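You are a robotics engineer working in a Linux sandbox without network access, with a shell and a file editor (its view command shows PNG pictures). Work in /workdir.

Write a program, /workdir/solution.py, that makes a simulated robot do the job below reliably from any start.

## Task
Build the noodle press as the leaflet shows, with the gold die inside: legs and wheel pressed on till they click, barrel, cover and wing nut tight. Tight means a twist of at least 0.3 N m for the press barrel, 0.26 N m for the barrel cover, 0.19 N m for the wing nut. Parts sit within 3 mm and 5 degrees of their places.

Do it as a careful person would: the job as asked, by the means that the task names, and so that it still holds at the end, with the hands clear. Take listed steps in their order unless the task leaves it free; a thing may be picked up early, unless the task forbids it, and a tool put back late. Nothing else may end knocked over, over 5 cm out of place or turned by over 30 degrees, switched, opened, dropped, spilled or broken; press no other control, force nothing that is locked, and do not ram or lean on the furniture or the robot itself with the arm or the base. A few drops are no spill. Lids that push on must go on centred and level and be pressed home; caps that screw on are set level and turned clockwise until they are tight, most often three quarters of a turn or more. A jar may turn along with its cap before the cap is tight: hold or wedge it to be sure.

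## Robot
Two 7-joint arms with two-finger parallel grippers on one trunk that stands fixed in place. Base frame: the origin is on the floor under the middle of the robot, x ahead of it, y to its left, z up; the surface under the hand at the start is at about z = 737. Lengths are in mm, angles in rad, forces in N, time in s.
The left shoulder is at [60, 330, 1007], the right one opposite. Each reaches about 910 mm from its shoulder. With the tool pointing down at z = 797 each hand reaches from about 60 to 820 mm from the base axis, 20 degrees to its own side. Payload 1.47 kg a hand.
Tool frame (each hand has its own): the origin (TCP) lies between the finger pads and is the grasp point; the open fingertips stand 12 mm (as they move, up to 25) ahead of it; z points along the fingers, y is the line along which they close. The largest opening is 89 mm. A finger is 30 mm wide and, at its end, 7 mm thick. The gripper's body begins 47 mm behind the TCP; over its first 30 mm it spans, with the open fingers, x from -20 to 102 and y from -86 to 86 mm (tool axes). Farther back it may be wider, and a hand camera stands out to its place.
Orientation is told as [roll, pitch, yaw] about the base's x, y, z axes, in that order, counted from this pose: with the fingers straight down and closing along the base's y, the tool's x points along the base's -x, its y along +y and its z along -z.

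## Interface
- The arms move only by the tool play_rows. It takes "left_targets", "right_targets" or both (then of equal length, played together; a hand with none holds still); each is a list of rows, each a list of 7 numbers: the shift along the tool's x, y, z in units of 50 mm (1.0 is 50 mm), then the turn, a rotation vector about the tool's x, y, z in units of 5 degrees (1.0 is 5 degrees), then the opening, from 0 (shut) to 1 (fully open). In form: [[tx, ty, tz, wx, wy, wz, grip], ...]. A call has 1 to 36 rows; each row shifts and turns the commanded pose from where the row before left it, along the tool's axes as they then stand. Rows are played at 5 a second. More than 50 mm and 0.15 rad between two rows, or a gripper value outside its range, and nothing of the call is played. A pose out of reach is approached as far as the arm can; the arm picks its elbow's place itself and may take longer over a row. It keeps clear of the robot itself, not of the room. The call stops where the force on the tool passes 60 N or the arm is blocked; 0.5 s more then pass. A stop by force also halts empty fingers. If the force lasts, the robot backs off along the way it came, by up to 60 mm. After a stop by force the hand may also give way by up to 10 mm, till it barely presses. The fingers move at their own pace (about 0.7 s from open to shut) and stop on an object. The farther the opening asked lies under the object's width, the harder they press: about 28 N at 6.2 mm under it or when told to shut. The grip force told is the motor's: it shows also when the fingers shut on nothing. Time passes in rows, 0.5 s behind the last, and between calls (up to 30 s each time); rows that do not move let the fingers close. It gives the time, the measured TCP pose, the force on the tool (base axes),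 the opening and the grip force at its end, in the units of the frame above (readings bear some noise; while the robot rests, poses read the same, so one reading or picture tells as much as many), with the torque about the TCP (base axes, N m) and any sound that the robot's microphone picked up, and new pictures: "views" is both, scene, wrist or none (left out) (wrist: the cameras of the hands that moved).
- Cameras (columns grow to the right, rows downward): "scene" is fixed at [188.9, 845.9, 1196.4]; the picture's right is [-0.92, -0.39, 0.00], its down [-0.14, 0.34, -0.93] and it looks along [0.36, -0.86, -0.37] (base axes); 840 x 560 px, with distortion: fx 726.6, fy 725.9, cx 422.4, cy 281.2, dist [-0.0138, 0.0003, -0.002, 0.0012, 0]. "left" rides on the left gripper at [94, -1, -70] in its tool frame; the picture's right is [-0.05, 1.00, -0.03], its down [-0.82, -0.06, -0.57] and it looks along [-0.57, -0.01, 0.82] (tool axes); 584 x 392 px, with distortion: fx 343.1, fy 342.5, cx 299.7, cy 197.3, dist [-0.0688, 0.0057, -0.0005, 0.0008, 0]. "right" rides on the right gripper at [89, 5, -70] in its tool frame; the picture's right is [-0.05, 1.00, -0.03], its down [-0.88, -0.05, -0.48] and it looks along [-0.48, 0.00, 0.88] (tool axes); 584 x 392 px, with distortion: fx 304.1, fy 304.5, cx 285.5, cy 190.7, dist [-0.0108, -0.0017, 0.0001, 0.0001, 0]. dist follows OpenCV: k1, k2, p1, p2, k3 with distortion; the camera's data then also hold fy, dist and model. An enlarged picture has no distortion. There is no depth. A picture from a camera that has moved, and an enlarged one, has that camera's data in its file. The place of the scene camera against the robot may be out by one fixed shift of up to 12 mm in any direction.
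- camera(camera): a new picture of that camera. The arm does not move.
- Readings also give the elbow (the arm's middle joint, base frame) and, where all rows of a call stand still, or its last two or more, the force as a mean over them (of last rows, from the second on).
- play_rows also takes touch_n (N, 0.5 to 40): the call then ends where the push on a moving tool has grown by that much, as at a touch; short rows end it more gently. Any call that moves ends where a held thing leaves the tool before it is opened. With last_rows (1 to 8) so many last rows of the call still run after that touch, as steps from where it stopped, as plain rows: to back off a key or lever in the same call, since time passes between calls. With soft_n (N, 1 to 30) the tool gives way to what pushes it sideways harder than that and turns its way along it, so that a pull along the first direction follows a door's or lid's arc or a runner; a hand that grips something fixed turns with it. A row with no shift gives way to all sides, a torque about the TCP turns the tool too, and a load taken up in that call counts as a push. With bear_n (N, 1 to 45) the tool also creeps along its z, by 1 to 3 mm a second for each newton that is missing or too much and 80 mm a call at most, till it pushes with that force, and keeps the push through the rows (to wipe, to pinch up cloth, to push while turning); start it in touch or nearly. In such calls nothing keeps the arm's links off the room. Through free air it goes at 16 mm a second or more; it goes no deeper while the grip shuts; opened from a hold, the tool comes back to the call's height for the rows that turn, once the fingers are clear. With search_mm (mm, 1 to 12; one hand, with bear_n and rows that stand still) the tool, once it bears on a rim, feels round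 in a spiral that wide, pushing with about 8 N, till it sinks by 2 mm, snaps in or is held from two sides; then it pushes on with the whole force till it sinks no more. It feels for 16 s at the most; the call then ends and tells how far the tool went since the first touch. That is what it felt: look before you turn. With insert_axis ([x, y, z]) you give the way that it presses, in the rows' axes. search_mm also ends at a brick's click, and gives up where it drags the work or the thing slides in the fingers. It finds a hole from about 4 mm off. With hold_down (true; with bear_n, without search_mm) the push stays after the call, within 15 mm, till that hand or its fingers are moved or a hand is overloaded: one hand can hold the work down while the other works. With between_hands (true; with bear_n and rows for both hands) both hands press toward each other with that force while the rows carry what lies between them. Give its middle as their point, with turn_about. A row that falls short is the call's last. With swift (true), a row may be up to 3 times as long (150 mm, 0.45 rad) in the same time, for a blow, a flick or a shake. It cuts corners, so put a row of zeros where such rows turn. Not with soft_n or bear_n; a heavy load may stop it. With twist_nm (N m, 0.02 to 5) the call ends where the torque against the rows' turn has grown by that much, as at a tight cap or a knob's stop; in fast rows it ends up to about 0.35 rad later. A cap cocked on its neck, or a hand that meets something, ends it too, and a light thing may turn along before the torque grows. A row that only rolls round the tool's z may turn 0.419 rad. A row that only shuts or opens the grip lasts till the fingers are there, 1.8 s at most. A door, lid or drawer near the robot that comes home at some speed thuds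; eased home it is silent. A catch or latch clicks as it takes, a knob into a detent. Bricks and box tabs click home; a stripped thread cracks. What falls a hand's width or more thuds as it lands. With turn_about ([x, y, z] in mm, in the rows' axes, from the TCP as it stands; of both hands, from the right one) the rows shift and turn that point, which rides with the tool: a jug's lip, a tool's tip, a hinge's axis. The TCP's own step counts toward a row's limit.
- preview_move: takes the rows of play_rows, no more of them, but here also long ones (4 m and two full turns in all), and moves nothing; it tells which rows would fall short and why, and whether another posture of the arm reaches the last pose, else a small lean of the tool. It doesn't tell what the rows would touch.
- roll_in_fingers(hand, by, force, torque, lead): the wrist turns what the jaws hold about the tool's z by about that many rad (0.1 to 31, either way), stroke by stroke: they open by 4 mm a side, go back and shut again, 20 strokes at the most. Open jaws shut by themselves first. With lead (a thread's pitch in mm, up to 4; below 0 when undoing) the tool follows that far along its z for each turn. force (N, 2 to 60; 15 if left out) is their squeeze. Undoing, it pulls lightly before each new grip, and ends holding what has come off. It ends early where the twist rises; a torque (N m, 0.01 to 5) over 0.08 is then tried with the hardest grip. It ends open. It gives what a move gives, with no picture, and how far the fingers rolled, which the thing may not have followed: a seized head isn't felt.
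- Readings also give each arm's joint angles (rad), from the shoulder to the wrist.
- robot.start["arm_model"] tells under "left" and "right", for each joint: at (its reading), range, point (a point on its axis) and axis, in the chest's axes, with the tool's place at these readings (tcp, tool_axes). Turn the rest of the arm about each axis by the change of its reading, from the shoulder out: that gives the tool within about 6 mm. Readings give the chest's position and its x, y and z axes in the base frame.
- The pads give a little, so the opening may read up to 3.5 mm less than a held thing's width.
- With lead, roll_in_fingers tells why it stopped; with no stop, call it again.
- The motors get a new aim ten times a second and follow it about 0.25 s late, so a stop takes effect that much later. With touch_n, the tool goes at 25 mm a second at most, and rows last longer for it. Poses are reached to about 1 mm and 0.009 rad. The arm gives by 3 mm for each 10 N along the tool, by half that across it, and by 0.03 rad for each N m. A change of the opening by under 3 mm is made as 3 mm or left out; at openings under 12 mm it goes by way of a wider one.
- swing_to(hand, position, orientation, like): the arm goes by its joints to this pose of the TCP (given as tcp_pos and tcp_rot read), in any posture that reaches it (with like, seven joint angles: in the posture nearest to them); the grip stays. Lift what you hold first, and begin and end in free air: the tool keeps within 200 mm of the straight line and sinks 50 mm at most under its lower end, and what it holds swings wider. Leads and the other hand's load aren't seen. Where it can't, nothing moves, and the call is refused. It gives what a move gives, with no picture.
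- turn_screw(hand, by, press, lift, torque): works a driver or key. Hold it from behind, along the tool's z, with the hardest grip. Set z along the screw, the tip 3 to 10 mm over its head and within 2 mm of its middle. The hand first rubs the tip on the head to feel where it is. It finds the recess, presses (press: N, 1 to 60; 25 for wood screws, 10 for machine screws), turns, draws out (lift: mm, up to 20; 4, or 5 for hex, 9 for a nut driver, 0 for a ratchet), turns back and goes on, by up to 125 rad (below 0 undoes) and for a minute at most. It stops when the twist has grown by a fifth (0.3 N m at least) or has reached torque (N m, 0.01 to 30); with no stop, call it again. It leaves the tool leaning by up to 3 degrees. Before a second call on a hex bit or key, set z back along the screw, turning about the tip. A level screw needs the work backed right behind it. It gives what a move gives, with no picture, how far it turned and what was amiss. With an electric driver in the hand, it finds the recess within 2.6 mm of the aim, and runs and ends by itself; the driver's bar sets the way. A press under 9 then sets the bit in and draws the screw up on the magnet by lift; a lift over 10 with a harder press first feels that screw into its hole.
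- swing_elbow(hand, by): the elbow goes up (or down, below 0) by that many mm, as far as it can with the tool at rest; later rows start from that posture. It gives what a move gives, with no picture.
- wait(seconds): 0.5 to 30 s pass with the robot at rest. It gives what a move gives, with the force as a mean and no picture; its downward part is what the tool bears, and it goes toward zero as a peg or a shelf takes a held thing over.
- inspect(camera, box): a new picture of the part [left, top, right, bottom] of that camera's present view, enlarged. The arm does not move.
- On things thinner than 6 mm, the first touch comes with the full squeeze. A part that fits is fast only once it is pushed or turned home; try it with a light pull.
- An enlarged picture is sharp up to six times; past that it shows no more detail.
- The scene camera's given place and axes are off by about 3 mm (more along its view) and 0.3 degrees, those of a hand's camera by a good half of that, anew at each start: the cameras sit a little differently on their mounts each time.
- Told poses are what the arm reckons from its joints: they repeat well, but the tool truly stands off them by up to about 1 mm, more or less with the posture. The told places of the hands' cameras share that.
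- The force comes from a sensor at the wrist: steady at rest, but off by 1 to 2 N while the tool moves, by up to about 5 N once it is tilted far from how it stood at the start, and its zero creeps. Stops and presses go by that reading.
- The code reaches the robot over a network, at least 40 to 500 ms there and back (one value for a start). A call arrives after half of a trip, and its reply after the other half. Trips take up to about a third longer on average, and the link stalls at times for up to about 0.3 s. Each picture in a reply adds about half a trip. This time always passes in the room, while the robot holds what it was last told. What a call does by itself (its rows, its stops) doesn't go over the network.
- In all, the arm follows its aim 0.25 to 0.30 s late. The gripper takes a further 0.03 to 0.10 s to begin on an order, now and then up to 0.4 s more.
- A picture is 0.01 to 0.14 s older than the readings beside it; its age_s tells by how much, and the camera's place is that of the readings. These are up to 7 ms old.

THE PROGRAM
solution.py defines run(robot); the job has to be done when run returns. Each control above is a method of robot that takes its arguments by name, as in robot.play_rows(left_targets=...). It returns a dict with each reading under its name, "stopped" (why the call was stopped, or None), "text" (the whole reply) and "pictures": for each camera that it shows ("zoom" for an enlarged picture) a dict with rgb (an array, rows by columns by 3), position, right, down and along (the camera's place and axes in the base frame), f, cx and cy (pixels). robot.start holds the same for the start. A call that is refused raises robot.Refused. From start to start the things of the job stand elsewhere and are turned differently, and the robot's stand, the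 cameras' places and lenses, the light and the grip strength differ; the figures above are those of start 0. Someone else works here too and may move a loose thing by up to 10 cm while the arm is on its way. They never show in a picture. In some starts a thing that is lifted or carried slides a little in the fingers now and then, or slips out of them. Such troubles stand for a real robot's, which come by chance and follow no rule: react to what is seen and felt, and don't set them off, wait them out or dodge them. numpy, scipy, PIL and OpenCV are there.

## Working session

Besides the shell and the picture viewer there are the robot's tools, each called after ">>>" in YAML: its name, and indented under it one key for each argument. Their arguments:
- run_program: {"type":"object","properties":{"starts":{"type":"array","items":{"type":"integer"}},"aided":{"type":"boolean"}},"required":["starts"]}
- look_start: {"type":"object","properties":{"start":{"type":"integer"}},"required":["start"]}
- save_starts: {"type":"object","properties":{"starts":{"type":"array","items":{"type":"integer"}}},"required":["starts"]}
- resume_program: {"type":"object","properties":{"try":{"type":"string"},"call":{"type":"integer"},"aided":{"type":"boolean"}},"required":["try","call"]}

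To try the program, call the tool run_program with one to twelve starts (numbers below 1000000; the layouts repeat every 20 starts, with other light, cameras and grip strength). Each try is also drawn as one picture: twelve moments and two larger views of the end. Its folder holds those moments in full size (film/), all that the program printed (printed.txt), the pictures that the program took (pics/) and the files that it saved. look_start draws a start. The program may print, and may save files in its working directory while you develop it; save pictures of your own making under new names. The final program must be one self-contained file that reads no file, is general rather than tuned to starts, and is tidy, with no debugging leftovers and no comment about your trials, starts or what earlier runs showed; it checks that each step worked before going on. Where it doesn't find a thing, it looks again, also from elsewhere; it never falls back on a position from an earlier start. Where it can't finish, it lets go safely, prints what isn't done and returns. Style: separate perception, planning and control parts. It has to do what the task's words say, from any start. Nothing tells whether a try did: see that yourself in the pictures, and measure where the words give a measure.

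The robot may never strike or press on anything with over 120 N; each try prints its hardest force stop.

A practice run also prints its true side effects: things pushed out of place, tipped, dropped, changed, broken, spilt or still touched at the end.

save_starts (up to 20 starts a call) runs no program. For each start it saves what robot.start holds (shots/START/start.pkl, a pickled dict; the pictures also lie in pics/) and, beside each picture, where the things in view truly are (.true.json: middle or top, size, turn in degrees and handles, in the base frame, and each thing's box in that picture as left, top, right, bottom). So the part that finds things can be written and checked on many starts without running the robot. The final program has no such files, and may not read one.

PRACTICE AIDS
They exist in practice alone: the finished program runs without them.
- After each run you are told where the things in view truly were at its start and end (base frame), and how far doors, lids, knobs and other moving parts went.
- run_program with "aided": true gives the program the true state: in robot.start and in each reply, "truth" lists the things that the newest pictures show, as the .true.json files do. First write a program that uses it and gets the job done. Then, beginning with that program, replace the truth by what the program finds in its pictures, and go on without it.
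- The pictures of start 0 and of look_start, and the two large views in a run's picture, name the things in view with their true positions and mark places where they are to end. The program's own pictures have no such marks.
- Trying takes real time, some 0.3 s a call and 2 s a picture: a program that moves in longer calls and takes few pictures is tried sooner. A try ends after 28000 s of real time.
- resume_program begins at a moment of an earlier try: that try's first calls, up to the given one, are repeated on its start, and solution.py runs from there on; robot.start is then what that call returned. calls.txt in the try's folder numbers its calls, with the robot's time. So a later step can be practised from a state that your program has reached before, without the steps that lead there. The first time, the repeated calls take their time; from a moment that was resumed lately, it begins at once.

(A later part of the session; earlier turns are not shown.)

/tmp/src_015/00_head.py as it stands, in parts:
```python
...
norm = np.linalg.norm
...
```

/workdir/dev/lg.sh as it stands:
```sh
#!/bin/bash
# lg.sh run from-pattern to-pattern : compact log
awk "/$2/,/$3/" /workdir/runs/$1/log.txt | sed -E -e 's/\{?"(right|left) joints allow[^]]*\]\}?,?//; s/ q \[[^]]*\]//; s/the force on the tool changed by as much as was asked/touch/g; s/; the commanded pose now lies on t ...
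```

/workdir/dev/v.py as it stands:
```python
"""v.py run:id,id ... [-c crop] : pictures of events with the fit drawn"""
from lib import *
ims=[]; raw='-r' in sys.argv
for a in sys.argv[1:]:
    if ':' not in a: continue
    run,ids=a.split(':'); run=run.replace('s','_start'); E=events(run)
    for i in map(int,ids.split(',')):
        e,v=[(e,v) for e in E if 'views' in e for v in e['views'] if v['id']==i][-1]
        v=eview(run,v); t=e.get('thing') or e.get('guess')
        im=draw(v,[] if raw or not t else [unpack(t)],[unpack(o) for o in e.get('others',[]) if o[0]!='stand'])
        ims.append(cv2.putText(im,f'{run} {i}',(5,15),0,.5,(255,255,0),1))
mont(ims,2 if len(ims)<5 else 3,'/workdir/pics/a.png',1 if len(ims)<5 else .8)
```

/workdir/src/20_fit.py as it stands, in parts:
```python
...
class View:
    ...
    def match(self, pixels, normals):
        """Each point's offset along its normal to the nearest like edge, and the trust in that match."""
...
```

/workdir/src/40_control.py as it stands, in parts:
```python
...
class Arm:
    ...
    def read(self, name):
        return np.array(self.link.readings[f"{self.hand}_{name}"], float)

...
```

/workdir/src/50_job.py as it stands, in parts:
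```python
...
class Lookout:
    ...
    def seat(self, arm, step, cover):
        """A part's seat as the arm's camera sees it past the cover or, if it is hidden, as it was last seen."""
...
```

View /workdir/pics/a.png

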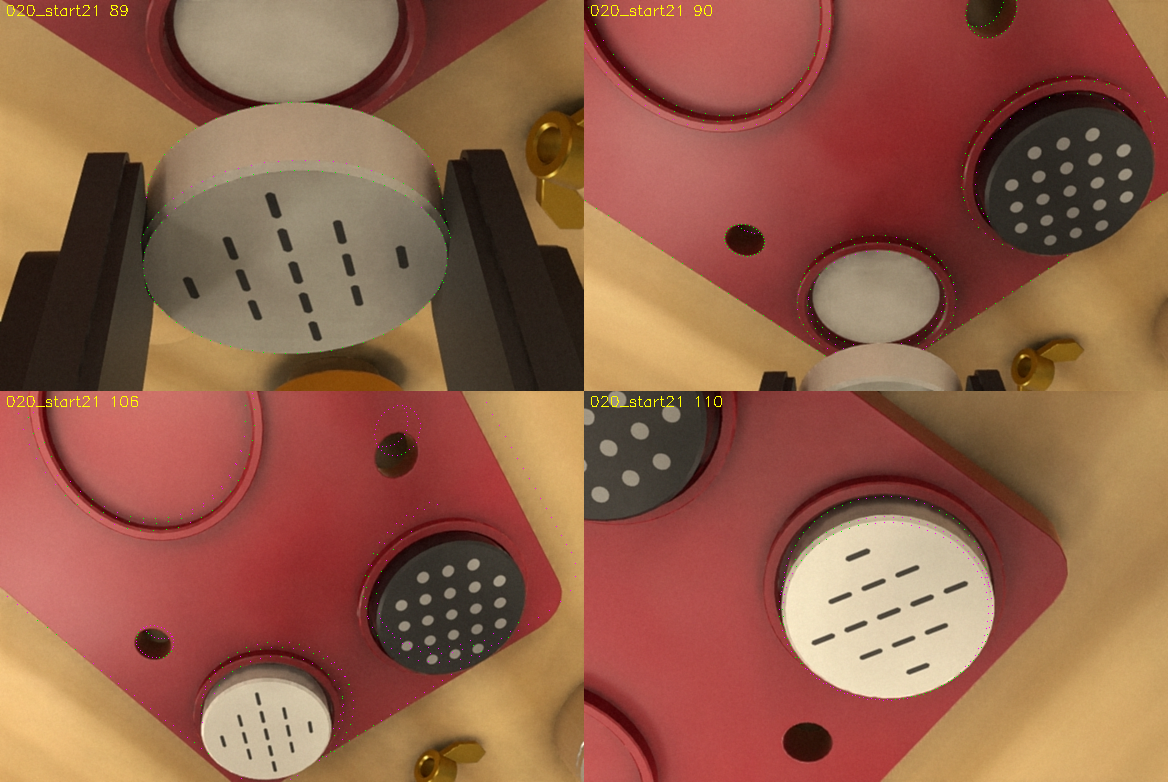

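```bash
cd /workdir && export OMP_NUM_THREADS=1 OPENBLAS_NUM_THREADS=1; dev/lg.sh 020_start39 'track 814' 'SETBACK' | head -40 | cut -c1-260; for s in 20 64; do echo; dev/lg.sh 020_start$s '== wing nut mount' 'wing nut tighten' | awk '/plan .* lean/{p=1} p' | tail -22| cut -c1-220; done; python dev/v.py 020s39:821,822,834,836,838
```

```text
 track 814 nut 0.89 [565.6 82.4 749.0] t118.7 err[-0.4 1.4 -0.0] T119 moved [-0.1 0.7 -0.3]
  . 815 1239.8 r 1 [567.8 77.2 816.4] [0.010 -0.007 1.751] F [-0.1 0.2 0.2] T [-0.05 -0.02 0.01] w 46.4 0.1 
  . 816 1242.3 r 9 touch_n=6 [565.9 79.4 771.8] [0.019 -0.005 1.751] F [0.1 0.1 0.2] T [-0.04 0.03 0.00] w 46.4 0.1 
  . 817 1244.4 r 8 touch_n=2 [565.9 79.2 766.7] [0.019 -0.005 1.751] F [0.0 0.3 0.1] T [-0.05 0.00 0.00] w 46.4 0.0 ST 8 : touch",  }
  . 818 1245.4 r 1 [566.2 79.2 767.7] [0.016 -0.009 1.750] F [1.1 0.8 2.0] T [-0.06 0.03 0.00] w 36.8 28.3 
  . 819 1246.9 r 4 [566.5 78.1 789.4] [0.016 -0.009 1.749] F [-0.1 0.2 0.0] T [-0.06 0.00 0.00] w 36.8 27.6 
  . 820 1254.6 r 35 [627.6 -121.7 1005.0] [-3.124 1.079 1.785] F [-0.9 1.1 -0.4] T [0.08 0.08 -0.08] w 36.8 28.2 
 track 821 nut 0.86 [624.2 -104.3 1011.4] t0.6 err[0.2 -0.3 -0.6] T0 moved [0.1 -0.3 0.3]
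 track 822 wheel 0.00 [622.8 -102.8 939.1] t0.0 err[-1.2 -0.8 0.1] T0 moved [0.0 0.0 0.0]
 insert to [626.2 -120.1 962.3]
  . 823 1256.0 r 2 [626.5 -119.6 988.5] [-3.123 1.072 1.789] F [-0.9 1.1 -0.6] T [0.11 0.08 -0.07] w 36.8 27.7 
  . 824 1257.2 r 3 [625.8 -120.6 973.8] [-3.123 1.072 1.789] F [-0.8 0.9 -0.5] T [0.09 0.08 -0.08] w 36.8 28.1 
  . 825 1258.3 r 2 [626.7 -120.2 972.6] [-3.123 1.072 1.789] F [-0.9 0.9 -0.5] T [0.08 0.09 -0.08] w 36.8 27.9 
  . 826 1259.3 r 2 [626.4 -120.1 974.1] [-3.123 1.072 1.789] F [-0.9 0.9 -0.6] T [0.08 0.09 -0.09] w 36.8 27.9 
  . 827 1261.2 r 15 touch_n=3 [626.1 -119.7 968.2] [-3.121 1.072 1.789] F [-0.8 1.0 -0.8] T [0.10 0.09 -0.09] w 36.8 28.1 ST 7 : touch",  }
  . 828 1262.6 r 11 touch_n=4 [626.4 -119.6 967.5] [-3.124 1.072 1.785] F [0.2 1.6 -2.5] T [0.09 0.02 -0.07] w 36.8 28.2 ST 4 : touch",  }
  . 829 1280.1 r 8 bear_n=6 search_mm=2.5 insert_axis=[-0.9 0.0 -0.5] [626.0 -116.9 962.0] [-3.138 1.066 1.787] F [0.7 0.2 4.6] T [0.03 0.02 -0.10] w 36.8 27.8  'the right tool went since the first touch': [-0.3, 2.8, -2.1]}
 inserted True off [-0.4 3.2 -0.2]
  . 830 1280.9 r 1 [626.0 -116.8 961.9] [-3.131 1.066 1.784] F [0.4 0.3 3.3] T [0.10 0.05 -0.09] w 36.8 27.6 
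  . 831 1281.8 r 1 [626.1 -116.7 961.9] [-3.130 1.066 1.786] F [0.2 0.2 2.3] T [0.07 0.04 -0.09] w 36.8 28.8 
  . 832 1282.8 r 1 [625.6 -115.8 960.6] [-3.131 1.066 1.784] F [-1.1 1.0 2.0] T [0.10 0.08 -0.07] w 48.0 0.0 
  . 833 1284.8 r 7 [628.0 -159.2 963.3] [3.047 1.042 1.724] F [-11.4 14.0 48.6] T [0.29 -0.57 0.04] w 46.4 0.1 
 track 834 wheel 0.18 [621.7 -101.8 944.5] t0.0 err[-4.3 39.2 -4.5] T18 moved [-1.1 1.0 5.4]
!! SETBACK the wheel is not where it was

  . 559 951.1 r 2 [643.4 -167.6 820.9] [-0.009 -0.005 -1.402] F [0.1 0.8 -0.8] T [-0.13 0.02 0.00] w 46.1 0.0 
  . 560 953.8 r 10 touch_n=6 [642.9 -167.0 775.3] [-0.007 -0.014 -1.400] F [0.0 0.7 -0.1] T [-0.12 0.01 -0.02] w 46.1 0.1 
  . 561 955.8 r 8 touch_n=2 [643.2 -166.8 770.3] [-0.005 -0.014 -1.400] F [0.4 0.8 0.6] T [-0.18 0.02 -0.01] w 46.1 0.6 ST 7 : touch",  }
  . 562 956.9 r 1 [643.7 -167.0 771.4] [0.000 -0.014 -1.391] F [1.2 1.5 1.4] T [-0.16 -0.09 0.00] w 36.0 27.9 
  . 563 958.3 r 4 [642.8 -166.8 792.7] [-0.003 -0.014 -1.393] F [-0.1 0.7 -0.9] T [-0.12 -0.02 -0.02] w 36.0 27.9 
  . 564 963.4 r 22 [610.6 -2.6 1014.2] [-3.133 1.080 1.904] F [0.3 1.9 -0.3] T [0.14 0.01 0.10] w 36.0 28.4 
 track 565 nut 0.85 [603.2 18.3 1012.0] t1.9 err[0.2 0.3 -1.0] T2 moved [-0.2 -0.4 -0.2]
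 track 566 wheel 0.00 [602.1 20.2 940.6] t0.0 err[-0.9 -0.8 -0.4] T0 moved [0.0 0.0 0.0]
 insert to [609.5 -0.7 972.1]
  . 567 964.9 r 2 [608.9 -0.1 997.6] [3.077 1.075 1.848] F [0.3 2.1 -0.5] T [0.18 0.01 0.11] w 36.0 27.8 
  . 568 966.1 r 3 [609.1 -1.4 983.3] [3.075 1.077 1.836] F [0.0 1.4 -0.7] T [0.16 0.04 0.05] w 36.0 28.1 
  . 569 967.1 r 2 [609.9 -0.1 983.6] [3.075 1.077 1.836] F [-0.2 1.7 -0.4] T [0.15 0.05 0.02] w 36.0 27.5 
  . 570 968.2 r 2 [609.4 -1.3 983.7] [3.075 1.077 1.836] F [0.0 1.4 -0.2] T [0.10 0.03 0.04] w 36.0 28.3 
  . 571 969.2 r 2 [608.8 -0.5 982.4] [3.075 1.077 1.836] F [-0.1 1.6 -0.7] T [0.17 0.05 0.04] w 36.0 27.7 
  . 572 971.8 r 14 touch_n=3 [609.7 -0.4 973.0] [3.077 1.077 1.838] F [0.2 2.0 0.1] T [0.18 0.04 0.09] w 36.0 27.4 ST 10 : touch",  }
 inserted True off [0.3 0.3 0.9]
  . 573 972.8 r 1 [609.7 -0.4 972.9] [3.075 1.077 1.838] F [0.2 1.8 -0.2] T [0.16 0.01 0.09] w 46.8 0.0 
  . 574 974.9 r 7 [629.3 -54.2 942.5] [3.075 1.077 1.838] F [0.6 1.9 -0.5] T [0.19 0.00 0.14] w 46.8 0.2 
 track 575 wheel 0.85 [602.2 20.9 940.1] t0.0 err[-0.8 -0.1 -0.9] T0 moved [0.1 0.7 -0.5]
 track 576 nut 0.83 [602.2 21.0 971.0] t0.5 err[-0.8 0.0 -1.0] T0 moved [-0.1 0.1 1.5]
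 seated True [-0.1 0.1 1.5]
== wing nut tighten call 576 clock 974.9 real 2221

 plan left cost 17.0 lean 118 x -8 bite 2.0 arc 0
  . 626 1099.1 l 23 [556.1 85.7 824.1] [0.012 -0.009 1.060] F [-0.7 0.2 -1.0] T [-0.01 -0.12 -0.02] w 46.9 0.0 
 track 627 nut 0.88 [562.0 97.4 747.5] t118.6 err[-0.0 0.4 0.5] T119 moved [0.2 -0.1 -1.4]
  . 628 1100.4 l 2 [556.2 85.7 815.3] [0.012 -0.009 1.051] F [-0.6 0.3 -0.5] T [-0.03 -0.11 -0.02] w 46.9 0.0 
  . 629 1102.8 l 9 touch_n=6 [556.4 86.9 769.8] [0.005 -0.005 1.051] F [-0.8 0.3 -0.6] T [-0.02 -0.15 -0.02] w 46.9 0.0 
  . 630 1105.0 l 8 touch_n=2 [556.3 87.2 764.0] [0.005 -0.004 1.051] F [-0.6 0.0 -1.1] T [0.02 -0.13 -0.02] w 46.9 0.0 ST 8 : touch",  }
  . 631 1106.6 l 1 [556.4 86.4 765.2] [0.002 -0.005 1.051] F [0.5 0.9 1.7] T [0.08 -0.19 -0.04] w 37.1 28.2 
  . 632 1108.1 l 4 [555.5 86.8 786.4] [0.002 -0.005 1.053] F [-0.8 0.6 -1.1] T [-0.08 -0.14 -0.02] w 37.1 27.5 
  . 633 1115.2 l 32 [592.3 -103.2 1012.8] [-3.140 1.080 0.431] F [-0.2 -0.5 -0.9] T [0.15 -0.14 0.02] w 37.1 27.6 
 track 634 nut 0.86 [611.6 -94.2 1010.6] t1.5 err[-0.4 -0.2 -0.4] T1 moved [-0.2 0.0 0.2]
 track 635 wheel 0.00 [612.6 -93.6 938.6] t0.0 err[-0.4 -0.6 -0.4] T0 moved [0.0 0.0 0.0]
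 insert to [593.3 -102.6 970.5]
  . 636 1116.9 l 2 [593.2 -102.6 996.8] [-3.110 1.063 0.457] F [0.5 -0.4 -1.5] T [0.17 -0.25 0.04] w 37.1 27.9 
  . 637 1118.1 l 3 [593.1 -102.5 982.0] [-3.108 1.056 0.461] F [0.3 -0.9 -1.5] T [0.14 -0.23 0.09] w 37.1 27.9 
  . 638 1120.8 l 15 touch_n=3 [593.7 -102.1 970.7] [-3.107 1.054 0.461] F [0.1 -0.7 -0.8] T [0.17 -0.22 0.02] w 37.1 27.7 ST 11 : touch",  }
 inserted True off [0.4 0.5 0.3]
  . 639 1121.9 l 1 [593.7 -102.1 970.6] [-3.107 1.054 0.461] F [0.0 -0.6 -0.9] T [0.14 -0.17 0.02] w 47.6 0.2 
  . 640 1124.0 l 7 [542.3 -126.1 939.0] [-3.107 1.054 0.461] F [-0.1 -0.5 -1.0] T [0.15 -0.17 0.02] w 47.6 0.1 
 track 641 wheel 0.80 [613.6 -92.6 938.7] t0.0 err[0.6 1.4 -0.3] T0 moved [1.0 0.9 0.1]
 track 642 nut 0.83 [612.1 -93.6 968.9] t0.7 err[-0.9 0.4 -1.1] T0 moved [-1.5 -0.9 0.1]
 seated True [-1.5 -0.9 0.1]
== wing nut tighten call 642 clock 1124.0 real 2265
```

View /workdir/pics/a.png

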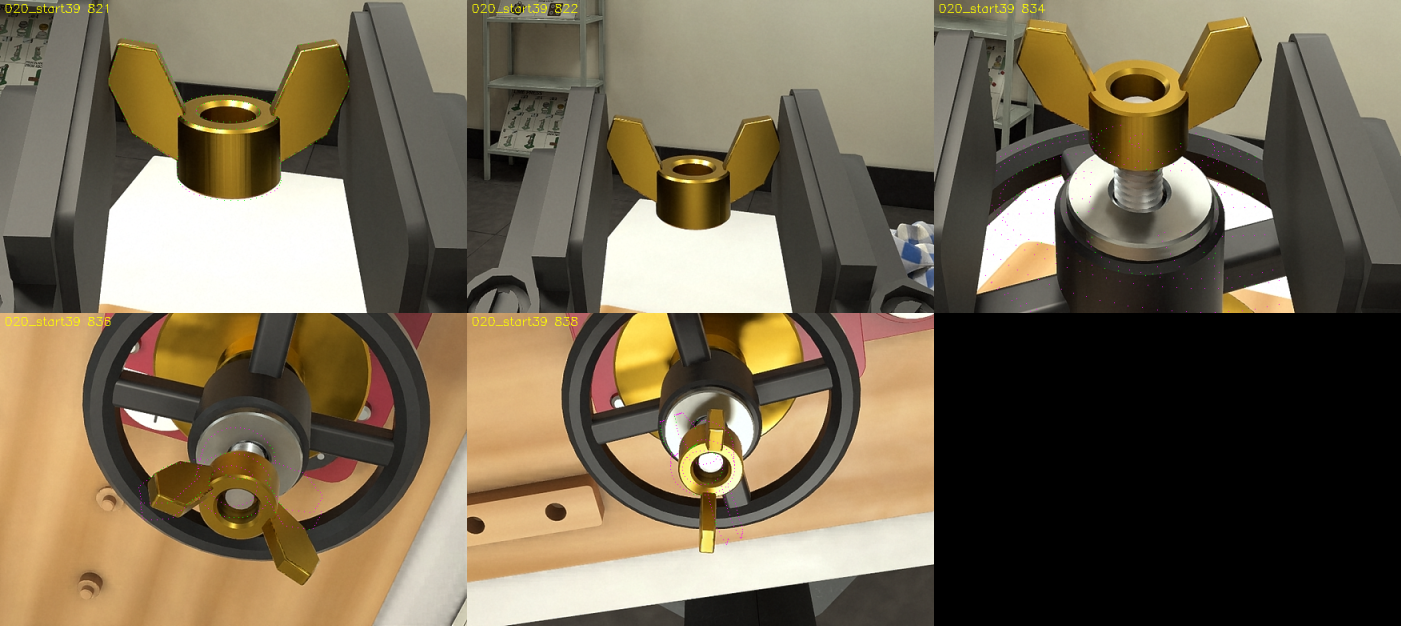

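```bash
cd /workdir && cat > dev/stats.py <<'E'
import re,glob,sys,collections,numpy as np
ins=collections.defaultdict(list); rec=collections.defaultdict(list); bad=[]; se=[]; seat=collections.defaultdict(list)
for f in sorted(sum((glob.glob(f'/workdir/runs/{r}_*/log.txt') for r in sys.argv[1:]),[])):
    step=None; run=f.split('/')[-2].replace('_start','s'); n=0
    for l in open(f):
        if m:=re.match(r'== (.*) mount',l): step=re.sub(r' \d','',m[1])
        if 'insert to' in l: n=0
        n+='search_mm' in l or 'touch_n=4' in l
        if m:=re.match(r' inserted (\w+) off \[(.*)\]',l):
            o=list(map(float,m[2].split()))
            if n: se.append(f'{run} {step} n{n} {m[1]} {o}')
            else: ins[step].append(o[2])
        if m:=re.match(r' seated True \[(.*)\]',l): seat[step].append(list(map(float,m[1].split())))
        if m:=re.match(r' recognise \S+ \S+ ([a-z ]+?)( \d)? (0\.\d+) .*? err\[(.*?)\]',l):
            e=np.linalg.norm(list(map(float,m[4].split())))
            (rec[m[1]].append(float(m[3])) if e<6 else bad.append((run,m[1],m[3],round(e))))
print('gap:',*['%s %.1f..%.1f (%d);'%(k,min(v),max(v),len(v)) for k,v in ins.items()])
print('seated:',*['%s xy<%.1f z %.1f..%.1f;'%(k,np.hypot(*np.array(v).T[:2]).max(),np.array(v)[:,2].min(),np.array(v)[:,2].max()) for k,v in seat.items()])
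print('searched:',*se,sep='\n  ')
print('scores:',*['%s %s;'%(k,sorted(v)[:4]) for k,v in rec.items()]); print('false:',bad)
E
python dev/stats.py 014 015 016 017 018 019 020; sed -n 1,200p src/20_fit.py | sed -n '/^def freedom/,$p'
```

```text
gap: black die 0.0..1.6 (12); white die -0.1..1.1 (9); bowl 0.1..1.4 (11); leg -8.1..0.4 (32); collar plate -0.4..0.9 (11); gold die -0.7..0.8 (11); sealing ring -2.0..2.1 (5); barrel -2.2..1.5 (7); piston -0.6..1.4 (8); cover -1.7..1.4 (8); wheel -3.0..1.2 (8); washer 1.1..2.8 (7); wing nut -0.5..2.1 (5);
seated: black die xy<0.9 z 0.4..1.5; white die xy<1.5 z 0.6..1.7; bowl xy<1.2 z 0.7..1.4; leg xy<1.5 z 0.6..2.7; collar plate xy<0.9 z -1.1..0.8; gold die xy<0.9 z 0.3..1.2; sealing ring xy<1.6 z -0.6..0.4; barrel xy<1.0 z -8.2..1.1; piston xy<0.9 z -0.8..0.7; cover xy<1.4 z -8.1..1.4; wheel xy<1.3 z -0.5..1.0; washer xy<1.0 z -0.4..1.0; wing nut xy<1.7 z -5.7..2.0;
searched:
  014s9 leg n2 True [0.4, -0.2, 0.1]
  015s22 leg n1 True [0.1, -0.0, 0.4]
  015s22 sealing ring n1 True [0.7, -0.6, 1.4]
  015s27 leg n1 True [-0.5, -0.0, -0.4]
  015s27 washer n2 True [-0.9, 0.3, 0.5]
  015s29 sealing ring n1 True [-0.0, 0.7, 1.1]
  015s31 leg n2 True [0.8, 0.1, -6.3]
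  016s40 white die n1 True [-0.1, 0.6, 0.2]
  016s40 sealing ring n2 True [0.5, -1.2, -4.0]
  016s45 leg n2 True [0.7, 0.3, -0.1]
  016s45 leg n1 True [0.1, -0.0, 0.2]
  016s45 leg n1 True [0.0, 0.6, -1.4]
  016s45 sealing ring n2 True [-4.9, 3.4, -3.9]
  016s45 barrel n1 True [0.7, 0.3, -0.0]
  016s50 white die n2 True [0.1, 1.1, 1.6]
  016s50 leg n2 True [-1.4, 0.6, -2.1]
  020s20 leg n2 True [-0.1, 0.4, -0.7]
  020s20 leg n2 True [-0.4, 0.9, -1.2]
  020s20 sealing ring n2 True [0.6, -0.8, -5.4]
  020s21 white die n4 True [-12.2, -1.3, 1.7]
  020s39 leg n1 True [-0.3, -0.7, -0.8]
  020s39 sealing ring n2 True [-0.0, 0.8, -1.8]
  020s39 wing nut n2 True [-0.4, 3.2, -0.2]
  020s64 leg n1 True [-0.7, -0.1, -1.3]
scores: black die [0.88, 0.89, 0.89, 0.9]; white die [0.84, 0.85, 0.86, 0.86]; bowl [0.75, 0.76, 0.77, 0.78]; leg [0.71, 0.71, 0.72, 0.73]; collar plate [0.75, 0.76, 0.77, 0.79]; gold die [0.9, 0.92, 0.93, 0.93]; sealing ring [0.78, 0.79, 0.8, 0.83]; barrel [0.59, 0.61, 0.63, 0.65]; piston [0.72, 0.74, 0.76, 0.77]; cover [0.78, 0.79, 0.79, 0.79]; wheel [0.83, 0.84, 0.84, 0.85]; washer [0.82, 0.83, 0.83, 0.83]; wing nut [0.62, 0.63, 0.64, 0.64];
false: [('016s40', 'barrel', '0.57', 827), ('020s39', 'wing nut', '0.53', 458), ('020s39', 'wing nut', '0.49', 327), ('020s39', 'wing nut', '0.49', 328), ('020s39', 'wing nut', '0.50', 326)]
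def freedom(shift, tilt, spin=0.0, size=0.0, axes=np.eye(3), axis=Z):
    """How far a fit may move a thing: columns of spreads of (shift, turn, scale)."""
    spread = np.zeros((7, 8))
    spread[:3, :3] = axes * shift
    spread[3:6, 3:6] = (np.eye(3) - np.outer(axis, axis)) @ (axes * tilt)
    spread[3:6, 6] = spin * axis
    spread[6, 7] = size
    return spread


def loose(thing, shift, tilt):
    """The freedom of a thing that may be off in every way."""
    return freedom(shift, tilt, max(tilt, 0.03) * bool(thing.shape.period), axis=thing.pose.axis)


def moved(thing, change):
    """The thing shifted, turned about its middle and rescaled by a (shift, turn, scale) vector."""
    R, scale = turn(change[3:6]) @ thing.pose.R, thing.scale * (1 + change[6])
    return replace(thing, pose=Pose(thing.middle + change[:3] - R @ (scale * thing.shape.middle), R), scale=scale)


def pixel_gradients(view, world, normals):
    """How far each point's pixel moves along its normal for each mm that the point moves."""
    local = view.camera.local(world)
    depth = local[:, 2:]
    slope = np.c_[normals, -(normals * local[:, :2] / depth).sum(1)] * view.f / depth
    return slope @ view.camera.R.T


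def fit(guess, views, spread, reach=6.0, others=(), slack=0.4, coarse=1.0):
    """Lays a thing's edges on those of the views, each of which may be off by about slack mm."""
    spread = np.c_[np.eye(7)[6] * SHAPE_ERROR, spread]
    shared = spread.shape[1]
    thing, state = guess, np.zeros(shared + 2 * len(views))
    own = [slice(shared + 2 * i, shared + 2 * i + 2) for i in range(len(views))]
    zooms = [view.pixels_per_mm(guess.middle) for view in views]
    marks = []
    for round_, tolerance in enumerate(np.geomspace(coarse, 0.2, 12)):
        if round_ % 5 == 0:
            edges = [thing.edges(v.camera.p, [*others, *v.fingers]) for v in views]
        normal, pull, marks = np.eye(len(state)), -state, [np.zeros(10)]
        for view, (points, tangents), mine, zoom in zip(views, edges, own, zooms):
            pixels, normals = view.trace(thing, points, tangents)
            if round_ == 0 and reach and view.shows(pixels).sum() > 8:
                state[mine] = view.best_shift(pixels, normals, reach * zoom) / (slack * zoom)
                pull[mine] = -state[mine]
            pixels = pixels + state[mine] * slack * zoom
            shown = view.shows(pixels)
            if shown.sum() < 8:
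                continue
            world, pixels, normals = thing.point(points[shown]), pixels[shown], normals[shown]
            offset, trust = view.match(pixels, normals)
            width = max(0.6, tolerance * zoom)
            weight = trust * np.exp(-0.5 * (offset / width) ** 2) / width ** 2 * min(1, 80 / len(points))
            slope = pixel_gradients(view, world, normals)
            arm = world - thing.middle
            rows = np.zeros((len(world), len(state)))
            rows[:, :shared] = np.c_[slope, np.cross(arm, slope), (slope * arm).sum(1)] @ spread
            rows[:, mine] = normals * slack * zoom
            normal += rows.T @ (rows * weight[:, None])
            pull += rows.T @ (weight * offset)
            marks.append(trust * np.exp(-0.5 * (offset / max(0.8, 0.3 * zoom)) ** 2))
        state = state + np.linalg.solve(normal, pull)
        thing = moved(guess, spread @ state[:shared])
    discord = np.mean(state[shared:] ** 2) if views else 0.0
    score = np.concatenate(marks).mean() / (1 + (discord / 25) ** 2)
    return replace(moved(guess, spread[:, 1:] @ state[1:shared]), score=float(score))
```

```bash
cd /workdir && dev/lg.sh 020_start64 '== sealing ring' '== barrel mount' | grep -A3 -B4 "SETBACK\|inserted" | cut -c1-200 | head -40; echo; dev/lg.sh 020_start39 '== sealing ring' '== barrel mount' | grep -B4 "SETBACK" | cut -c1-200 | head -12; echo;  dev/lg.sh 020_start64 '== wing nut mount' 'relay' | cut -c1-200 | head -24
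```

```text
 insert to [612.3 -92.6 854.2]
  . 300 466.1 l 2 [613.0 -91.7 879.4] [0.000 0.002 2.264] F [-0.3 -0.1 -0.9] T [0.01 -0.06 0.01] w 52.8 0.2 
  . 301 467.4 l 3 [612.3 -92.8 864.4] [-0.010 -0.005 2.264] F [-0.2 0.3 -1.5] T [-0.03 -0.04 -0.01] w 52.8 0.2 
  . 302 468.7 l 14 touch_n=3 [612.3 -93.2 859.3] [-0.010 -0.005 2.264] F [-0.5 0.2 0.9] T [0.01 -0.05 0.01] w 53.5 1.8 {'stopped': 'stopped in row 5 : the held thing left the tool; the commanded pose 
!! SETBACK it slipped out of the fingers
  . 303 474.2 l 24 [592.7 238.4 805.2] [-0.007 0.007 3.072] F [-0.6 -0.1 -0.9] T [0.03 -0.10 -0.01] w 52.8 0.6 
  . 304 477.9 l 15 touch_n=3 [592.9 237.7 768.6] [-0.005 0.007 3.070] F [-0.7 -1.0 0.1] T [-0.10 -0.04 -0.01] w 53.2 0.8 
  . 305 478.9 l 1 [592.9 238.7 767.3] [-0.005 0.007 3.070] F [-0.4 0.5 -0.7] T [-0.06 -0.07 -0.02] w 64.4 0.0 
--
  . 323 506.2 l 2 [611.8 -92.5 865.0] [0.007 0.019 2.264] F [0.1 0.5 -0.8] T [-0.06 0.01 0.00] w 52.8 0.0 
  . 324 507.3 l 2 [611.8 -91.0 864.9] [0.007 0.019 2.264] F [-0.2 0.4 -0.6] T [-0.05 -0.03 -0.01] w 52.8 0.6 
  . 325 508.4 l 2 [611.9 -91.1 864.9] [0.007 0.019 2.264] F [-0.3 0.8 -0.7] T [-0.10 -0.05 -0.01] w 52.8 0.7 
  . 326 510.3 l 14 touch_n=3 [612.2 -92.3 855.7] [0.007 0.019 2.264] F [-0.5 0.4 1.2] T [-0.06 -0.04 0.01] w 53.9 2.7 {'stopped': 'stopped in row 8 : the held thing left the tool; the commanded pose i
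!! SETBACK it slipped out of the fingers
  . 327 515.8 l 24 [592.3 238.5 804.6] [0.010 0.000 3.058] F [0.0 0.4 -1.1] T [-0.05 0.00 0.01] w 52.8 0.0 
  . 328 519.5 l 15 touch_n=3 [592.9 237.9 766.9] [0.010 0.000 3.058] F [-0.1 0.1 -0.3] T [-0.03 -0.05 0.00] w 53.2 0.8 
  . 329 520.5 l 1 [592.8 238.0 766.9] [0.010 0.000 3.058] F [-0.3 0.3 -1.0] T [-0.03 -0.05 -0.01] w 64.0 0.1 
--
  . 347 548.0 l 2 [612.5 -91.9 864.5] [0.005 0.014 1.744] F [-0.6 0.6 -1.1] T [-0.07 -0.10 0.00] w 52.8 0.3 
  . 348 549.0 l 2 [611.6 -92.6 864.4] [0.005 0.014 1.742] F [-0.5 0.5 -1.0] T [-0.06 -0.08 0.00] w 52.8 0.2 
  . 349 550.1 l 2 [612.5 -92.2 864.5] [0.005 0.014 1.744] F [-0.4 0.6 -1.0] T [-0.08 -0.07 0.00] w 52.8 0.6 
  . 350 552.7 l 14 touch_n=3 [613.1 -92.4 854.6] [0.004 0.014 1.744] F [0.6 0.2 -0.2] T [-0.01 -0.11 -0.02] w 53.2 1.8 ST 10 : touch",  }
 inserted True off [1.0 -0.1 0.3]
  . 351 553.8 l 1 [612.6 -93.0 855.1] [0.005 0.014 1.744] F [-0.5 0.6 -0.9] T [-0.07 -0.08 0.00] w 64.4 0.1 
  . 352 555.8 l 7 [612.3 -91.4 920.3] [0.003 0.014 1.742] F [-0.5 0.2 -1.0] T [-0.01 -0.07 0.00] w 64.4 0.1 
 track 353 plate 0.83 [613.1 -92.1 823.8] t0.0 err[0.1 0.9 0.8] T0 moved [0.1 0.3 0.1]

  . 356 529.9 l 2 [623.2 -101.1 863.4] [-0.007 0.126 2.813] F [0.7 0.6 0.1] T [-0.08 0.09 -0.01] w 52.8 0.3 
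  . 357 530.9 l 2 [622.8 -100.2 864.3] [-0.007 0.126 2.813] F [0.5 0.4 -0.1] T [-0.05 0.07 0.00] w 52.8 0.8 
  . 358 533.4 l 14 touch_n=3 [623.0 -101.2 855.6] [-0.002 0.129 2.813] F [0.2 0.6 2.4] T [-0.04 0.14 0.00] w 52.0 14.7 ST 10 : touch",  }
  . 359 534.3 l 9 touch_n=4 [622.7 -100.6 853.5] [-0.002 0.127 2.813] F [0.2 0.5 1.8] T [0.04 0.08 -0.01] w 54.4 19.9 {'stopped': 'stopped in row 2 : the held thing left the tool; the commanded pose i
!! SETBACK it slipped out of the fingers
  . 360 535.8 l 20 [617.5 -51.9 897.2] [-0.010 0.105 2.513] F [0.5 -0.1 -0.1] T [0.01 0.11 0.01] w 52.8 0.1 {'stopped': 'stopped in row 5 : the held thing left the tool; the commanded pose is now the 
!! SETBACK it slipped out of the fingers

== wing nut mount call 579 clock 985.3 real 2107
  . 580 989.2 r 13 [416.2 -180.1 839.7] [0.002 0.000 -2.611] F [-0.5 -0.4 -0.1] T [0.05 -0.10 0.01] w 88.5 0.0 
  . 582 992.9 r 14 [404.5 -170.3 841.5] [0.003 0.002 -1.049] F [-0.5 -0.6 -0.2] T [0.08 -0.09 0.00] w 88.5 0.1 
 recognise [581, 583] wing nut 0.82 [404.7 -180.4 738.2] t89.5 err[-0.3 0.6 0.2] T90 guess [405.6 -180.6 737.2] [ 0.17 -0.87 -0.27]
 plan NONE
 relay left cost 11.1 lean -89 x 8 bite 3.2 arc 0 w 29.0
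```

```bash
cd /workdir && cat > dev/settle.py <<'E'
import re,glob,sys,numpy as np
R=[]
for f in sorted(sum((glob.glob(f'/workdir/runs/{r}_*/log.txt') for r in sys.argv[1:]),[])):
    L=open(f).read().split('\n')
    for i,l in enumerate(L):
        if m:=re.match(r'== (.*) mount',l): step=m[1]
        if m:=re.match(r' insert to \[(.*)\]',l):
            t=np.array(m[1].split(),float); P=[]
            for k in L[i+1:i+9]:
                q=re.search(r' \[([-\d. ]+)\] \[',k)
                if not q: break
                P.append(np.array(q[1].split(),float)-t)
                if 'touch_n' in k: R.append((step,np.array(P),'touch_n=4' in L[i+1+len(P)])); break
n=lambda v:np.hypot(*v[:2])
for c in sorted({len(P) for _,P,_ in R}):
    S=np.array([[n(p) for p in P] for _,P,_ in R if len(P)==c]); print(c,len(S),np.sqrt((S**2).mean(0)).round(2))
for ok in (0,1): print('legs again' if ok else 'legs direct',sorted(round(float(n(P[-1])),1) for s,P,a in R if 'leg' in s and a==ok))
print([round(float(P[-1][2]),1) for s,P,a in R if 'leg' in s and a])
E
python dev/settle.py 015 016 020; dev/lg.sh 020_start64 'relay left cost 11' 'plan left' | cut -c1-200 | grep -v "^  . ...* .* w 88" | head -24
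```

```text
3 36 [0.54 0.27 0.54]
4 9 [0.5  0.66 0.28 0.68]
5 11 [0.74 0.73 0.67 0.27 0.57]
6 95 [0.59 0.65 0.66 0.72 0.7  0.56]
legs direct [0.0, 0.1, 0.1, 0.1, 0.1, 0.1, 0.2, 0.2, 0.2, 0.2, 0.2, 0.3, 0.3, 0.3, 0.4, 0.4, 0.4, 0.4, 0.5, 0.5, 0.5, 0.5, 0.6, 0.6, 0.7, 0.7, 0.7, 0.7, 0.8]
legs again [0.1, 0.3, 0.3, 0.4, 0.4, 0.5, 0.6, 0.6, 0.7, 0.7, 1.3]
[5.2, 8.8, 9.1, 9.3, 7.2, 7.9, 7.5, 9.2, 8.4, 8.2, 8.6]
 relay left cost 11.1 lean -89 x 8 bite 3.2 arc 0 w 29.0
  . 585 1003.1 l 21 [394.5 -182.5 816.7] [-0.002 0.003 -3.066] F [-0.1 0.4 -0.6] T [-0.05 -0.04 -0.03] w 38.8 0.0 
 track 586 nut 0.86 [404.4 -180.1 737.8] t89.7 err[-0.6 0.9 -0.2] T90 moved [-0.3 0.3 -2.2]
  . 587 1004.4 l 2 [392.9 -182.7 807.1] [-0.002 0.002 -3.066] F [-0.5 0.4 -0.8] T [-0.05 -0.09 -0.01] w 38.8 0.0 
  . 588 1006.8 l 9 touch_n=6 [392.7 -182.6 762.3] [0.002 -0.005 -3.066] F [-0.7 0.7 -1.2] T [-0.09 -0.12 -0.03] w 38.8 0.0 
  . 589 1009.3 l 8 touch_n=2 [392.6 -183.3 755.2] [0.002 -0.005 -3.066] F [-0.4 0.5 -0.5] T [-0.03 -0.08 -0.02] w 38.8 0.2 ST 8 : touch",  }
  . 590 1010.6 l 1 [392.5 -183.4 756.2] [0.004 -0.003 -3.066] F [-1.0 0.0 1.1] T [-0.03 -0.11 -0.02] w 13.3 28.1 
  . 591 1011.9 l 1 [392.8 -183.0 755.1] [0.004 -0.003 -3.066] F [-0.6 0.0 -0.5] T [-0.02 -0.10 -0.02] w 39.2 0.0 
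  . 592 1013.9 l 7 [393.1 -182.5 820.3] [0.004 -0.003 -3.066] F [-0.5 0.7 -1.2] T [-0.09 -0.08 -0.03] w 39.2 0.1 
!! SETBACK the fingers missed it
  . 593 1018.4 l 19 [309.8 430.6 1086.9] [0.004 0.002 3.142] F [-0.4 0.3 -0.9] T [-0.03 -0.07 -0.03] w 39.2 0.1 
 recognise [595, 597] wing nut 0.85 [404.9 -189.0 737.9] t85.2 err[-1.1 1.0 -1.1] T85 guess [404.4 -180.1 737.8] [ 0.17 -0.87 -0.41]
 plan NONE
 relay left cost 12.3 lean 0 x 11 bite -1.3 arc 0 w 10.3
  . 599 1034.7 l 21 [396.0 -178.2 820.8] [0.000 -0.004 2.629] F [-0.4 0.8 -0.7] T [-0.12 -0.07 -0.03] w 20.3 0.1 
 track 600 nut 0.88 [405.2 -188.6 738.4] t85.6 err[-0.8 1.4 -0.6] T85 moved [0.3 0.5 -2.4]
  . 601 1036.0 l 2 [398.6 -178.1 810.6] [0.000 -0.004 2.629] F [-0.5 0.3 -1.0] T [-0.02 -0.10 -0.02] w 20.3 0.0 
  . 602 1038.6 l 10 touch_n=6 [398.1 -178.2 765.2] [0.004 0.005 2.629] F [-0.8 1.0 0.8] T [-0.02 -0.04 -0.01] w 20.3 0.0 
  . 603 1039.7 l 1 [398.3 -177.7 764.7] [0.004 0.005 2.629] F [0.0 0.3 -0.6] T [-0.04 -0.01 -0.02] w 10.1 27.8 
  . 604 1041.1 l 4 [398.0 -178.1 786.4] [0.004 0.005 2.629] F [-0.5 0.3 -1.3] T [-0.04 -0.09 -0.02] w 10.1 27.9 
  . 605 1047.2 l 27 [551.7 109.8 813.8] [-0.087 0.002 2.630] F [-0.4 0.4 -0.8] T [-0.03 -0.09 -0.03] w 10.1 28.1 
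  . 606 1050.9 l 15 touch_n=3 [551.9 109.7 776.3] [-0.087 0.002 2.629] F [-0.6 0.4 -0.9] T [-0.02 -0.11 -0.03] w 10.1 28.3 
  . 607 1051.9 l 1 [551.9 109.9 776.2] [-0.087 0.002 2.630] F [-0.6 0.5 -0.5] T [-0.04 -0.11 -0.03] w 21.3 0.1 
  . 608 1054.0 l 7 [548.4 104.7 840.6] [-0.087 0.002 2.630] F [-0.4 0.7 -0.7] T [-0.07 -0.10 -0.03] w 21.3 0.1 
```

```bash
cd /workdir && export OMP_NUM_THREADS=1 OPENBLAS_NUM_THREADS=1; grep -H "recognise.* barrel 0\.[56]\|recognise.*nut 0\.6" runs/01[4-9]*/log.txt runs/020*/log.txt | sed 's/runs.//; s/.log.txt. recognise//; s/guess.*//' ; grep -H "track.* barrel 0\.[345]" runs/01[4-9]*/log.txt runs/020*/log.txt | sed 's/runs.//; s/.log.txt//; s/moved.*//'
```

```text
015_start27 [571, 573] wing nut 0.64 [396.3 27.3 756.2] t90.8 err[0.3 0.3 -0.8] T90 
015_start29 [302, 304] barrel 0.69 [572.0 -368.2 786.0] t0.3 err[-1.0 -0.2 1.0] T0 
015_start31 [322, 324] barrel 0.66 [610.7 -226.2 770.4] t97.0 err[-0.3 0.8 0.4] T97 
015_start31 [341, 343] barrel 0.68 [606.6 -244.8 769.3] t96.5 err[-0.4 0.2 0.3] T97 
015_start31 [360, 362] barrel 0.66 [607.3 -245.0 770.1] t96.9 err[-0.7 -0.0 0.1] T97 
016_start40 [397, 399] barrel 0.65 [420.1 -23.9 771.9] t105.8 err[0.1 0.1 -0.1] T106 
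016_start40 [414, 416] barrel 0.61 [419.3 -26.2 771.9] t106.1 err[0.3 -0.2 -0.1] T106 
016_start40 [431, 433] barrel 0.59 [419.1 -25.5 771.8] t106.1 err[0.1 0.5 -0.2] T106 
016_start40 [469, 471] barrel 0.57 [603.0 13.7 783.9] t4.0 err[418.0 76.7 709.9] T97 
017_start27 [127, 129] wing nut 0.64 [401.1 -43.1 755.9] t89.4 err[0.1 -0.1 -1.1] T90 
017_start27 [158, 160] wing nut 0.63 [403.2 -47.3 756.1] t89.3 err[0.2 -0.3 -0.9] T90 
017_start27 [171, 173] wing nut 0.65 [405.9 -52.5 756.4] t89.3 err[-0.1 0.5 -0.6] T90 
017_start50 [59, 61] wing nut 0.62 [516.7 -51.6 751.1] t90.7 err[-0.3 -0.6 -1.9] T90 
017_start52 [59, 61] wing nut 0.67 [420.1 -200.5 765.3] t91.5 err[-0.9 -0.5 -1.7] T90 
020_start20 [316, 318] barrel 0.63 [421.0 -20.0 772.3] t106.0 err[-0.0 -1.0 1.3] T106 
015_start31: track 365 barrel 0.52 [610.2 -246.3 769.6] t96.9 err[2.2 -1.3 -0.4] T97 
```

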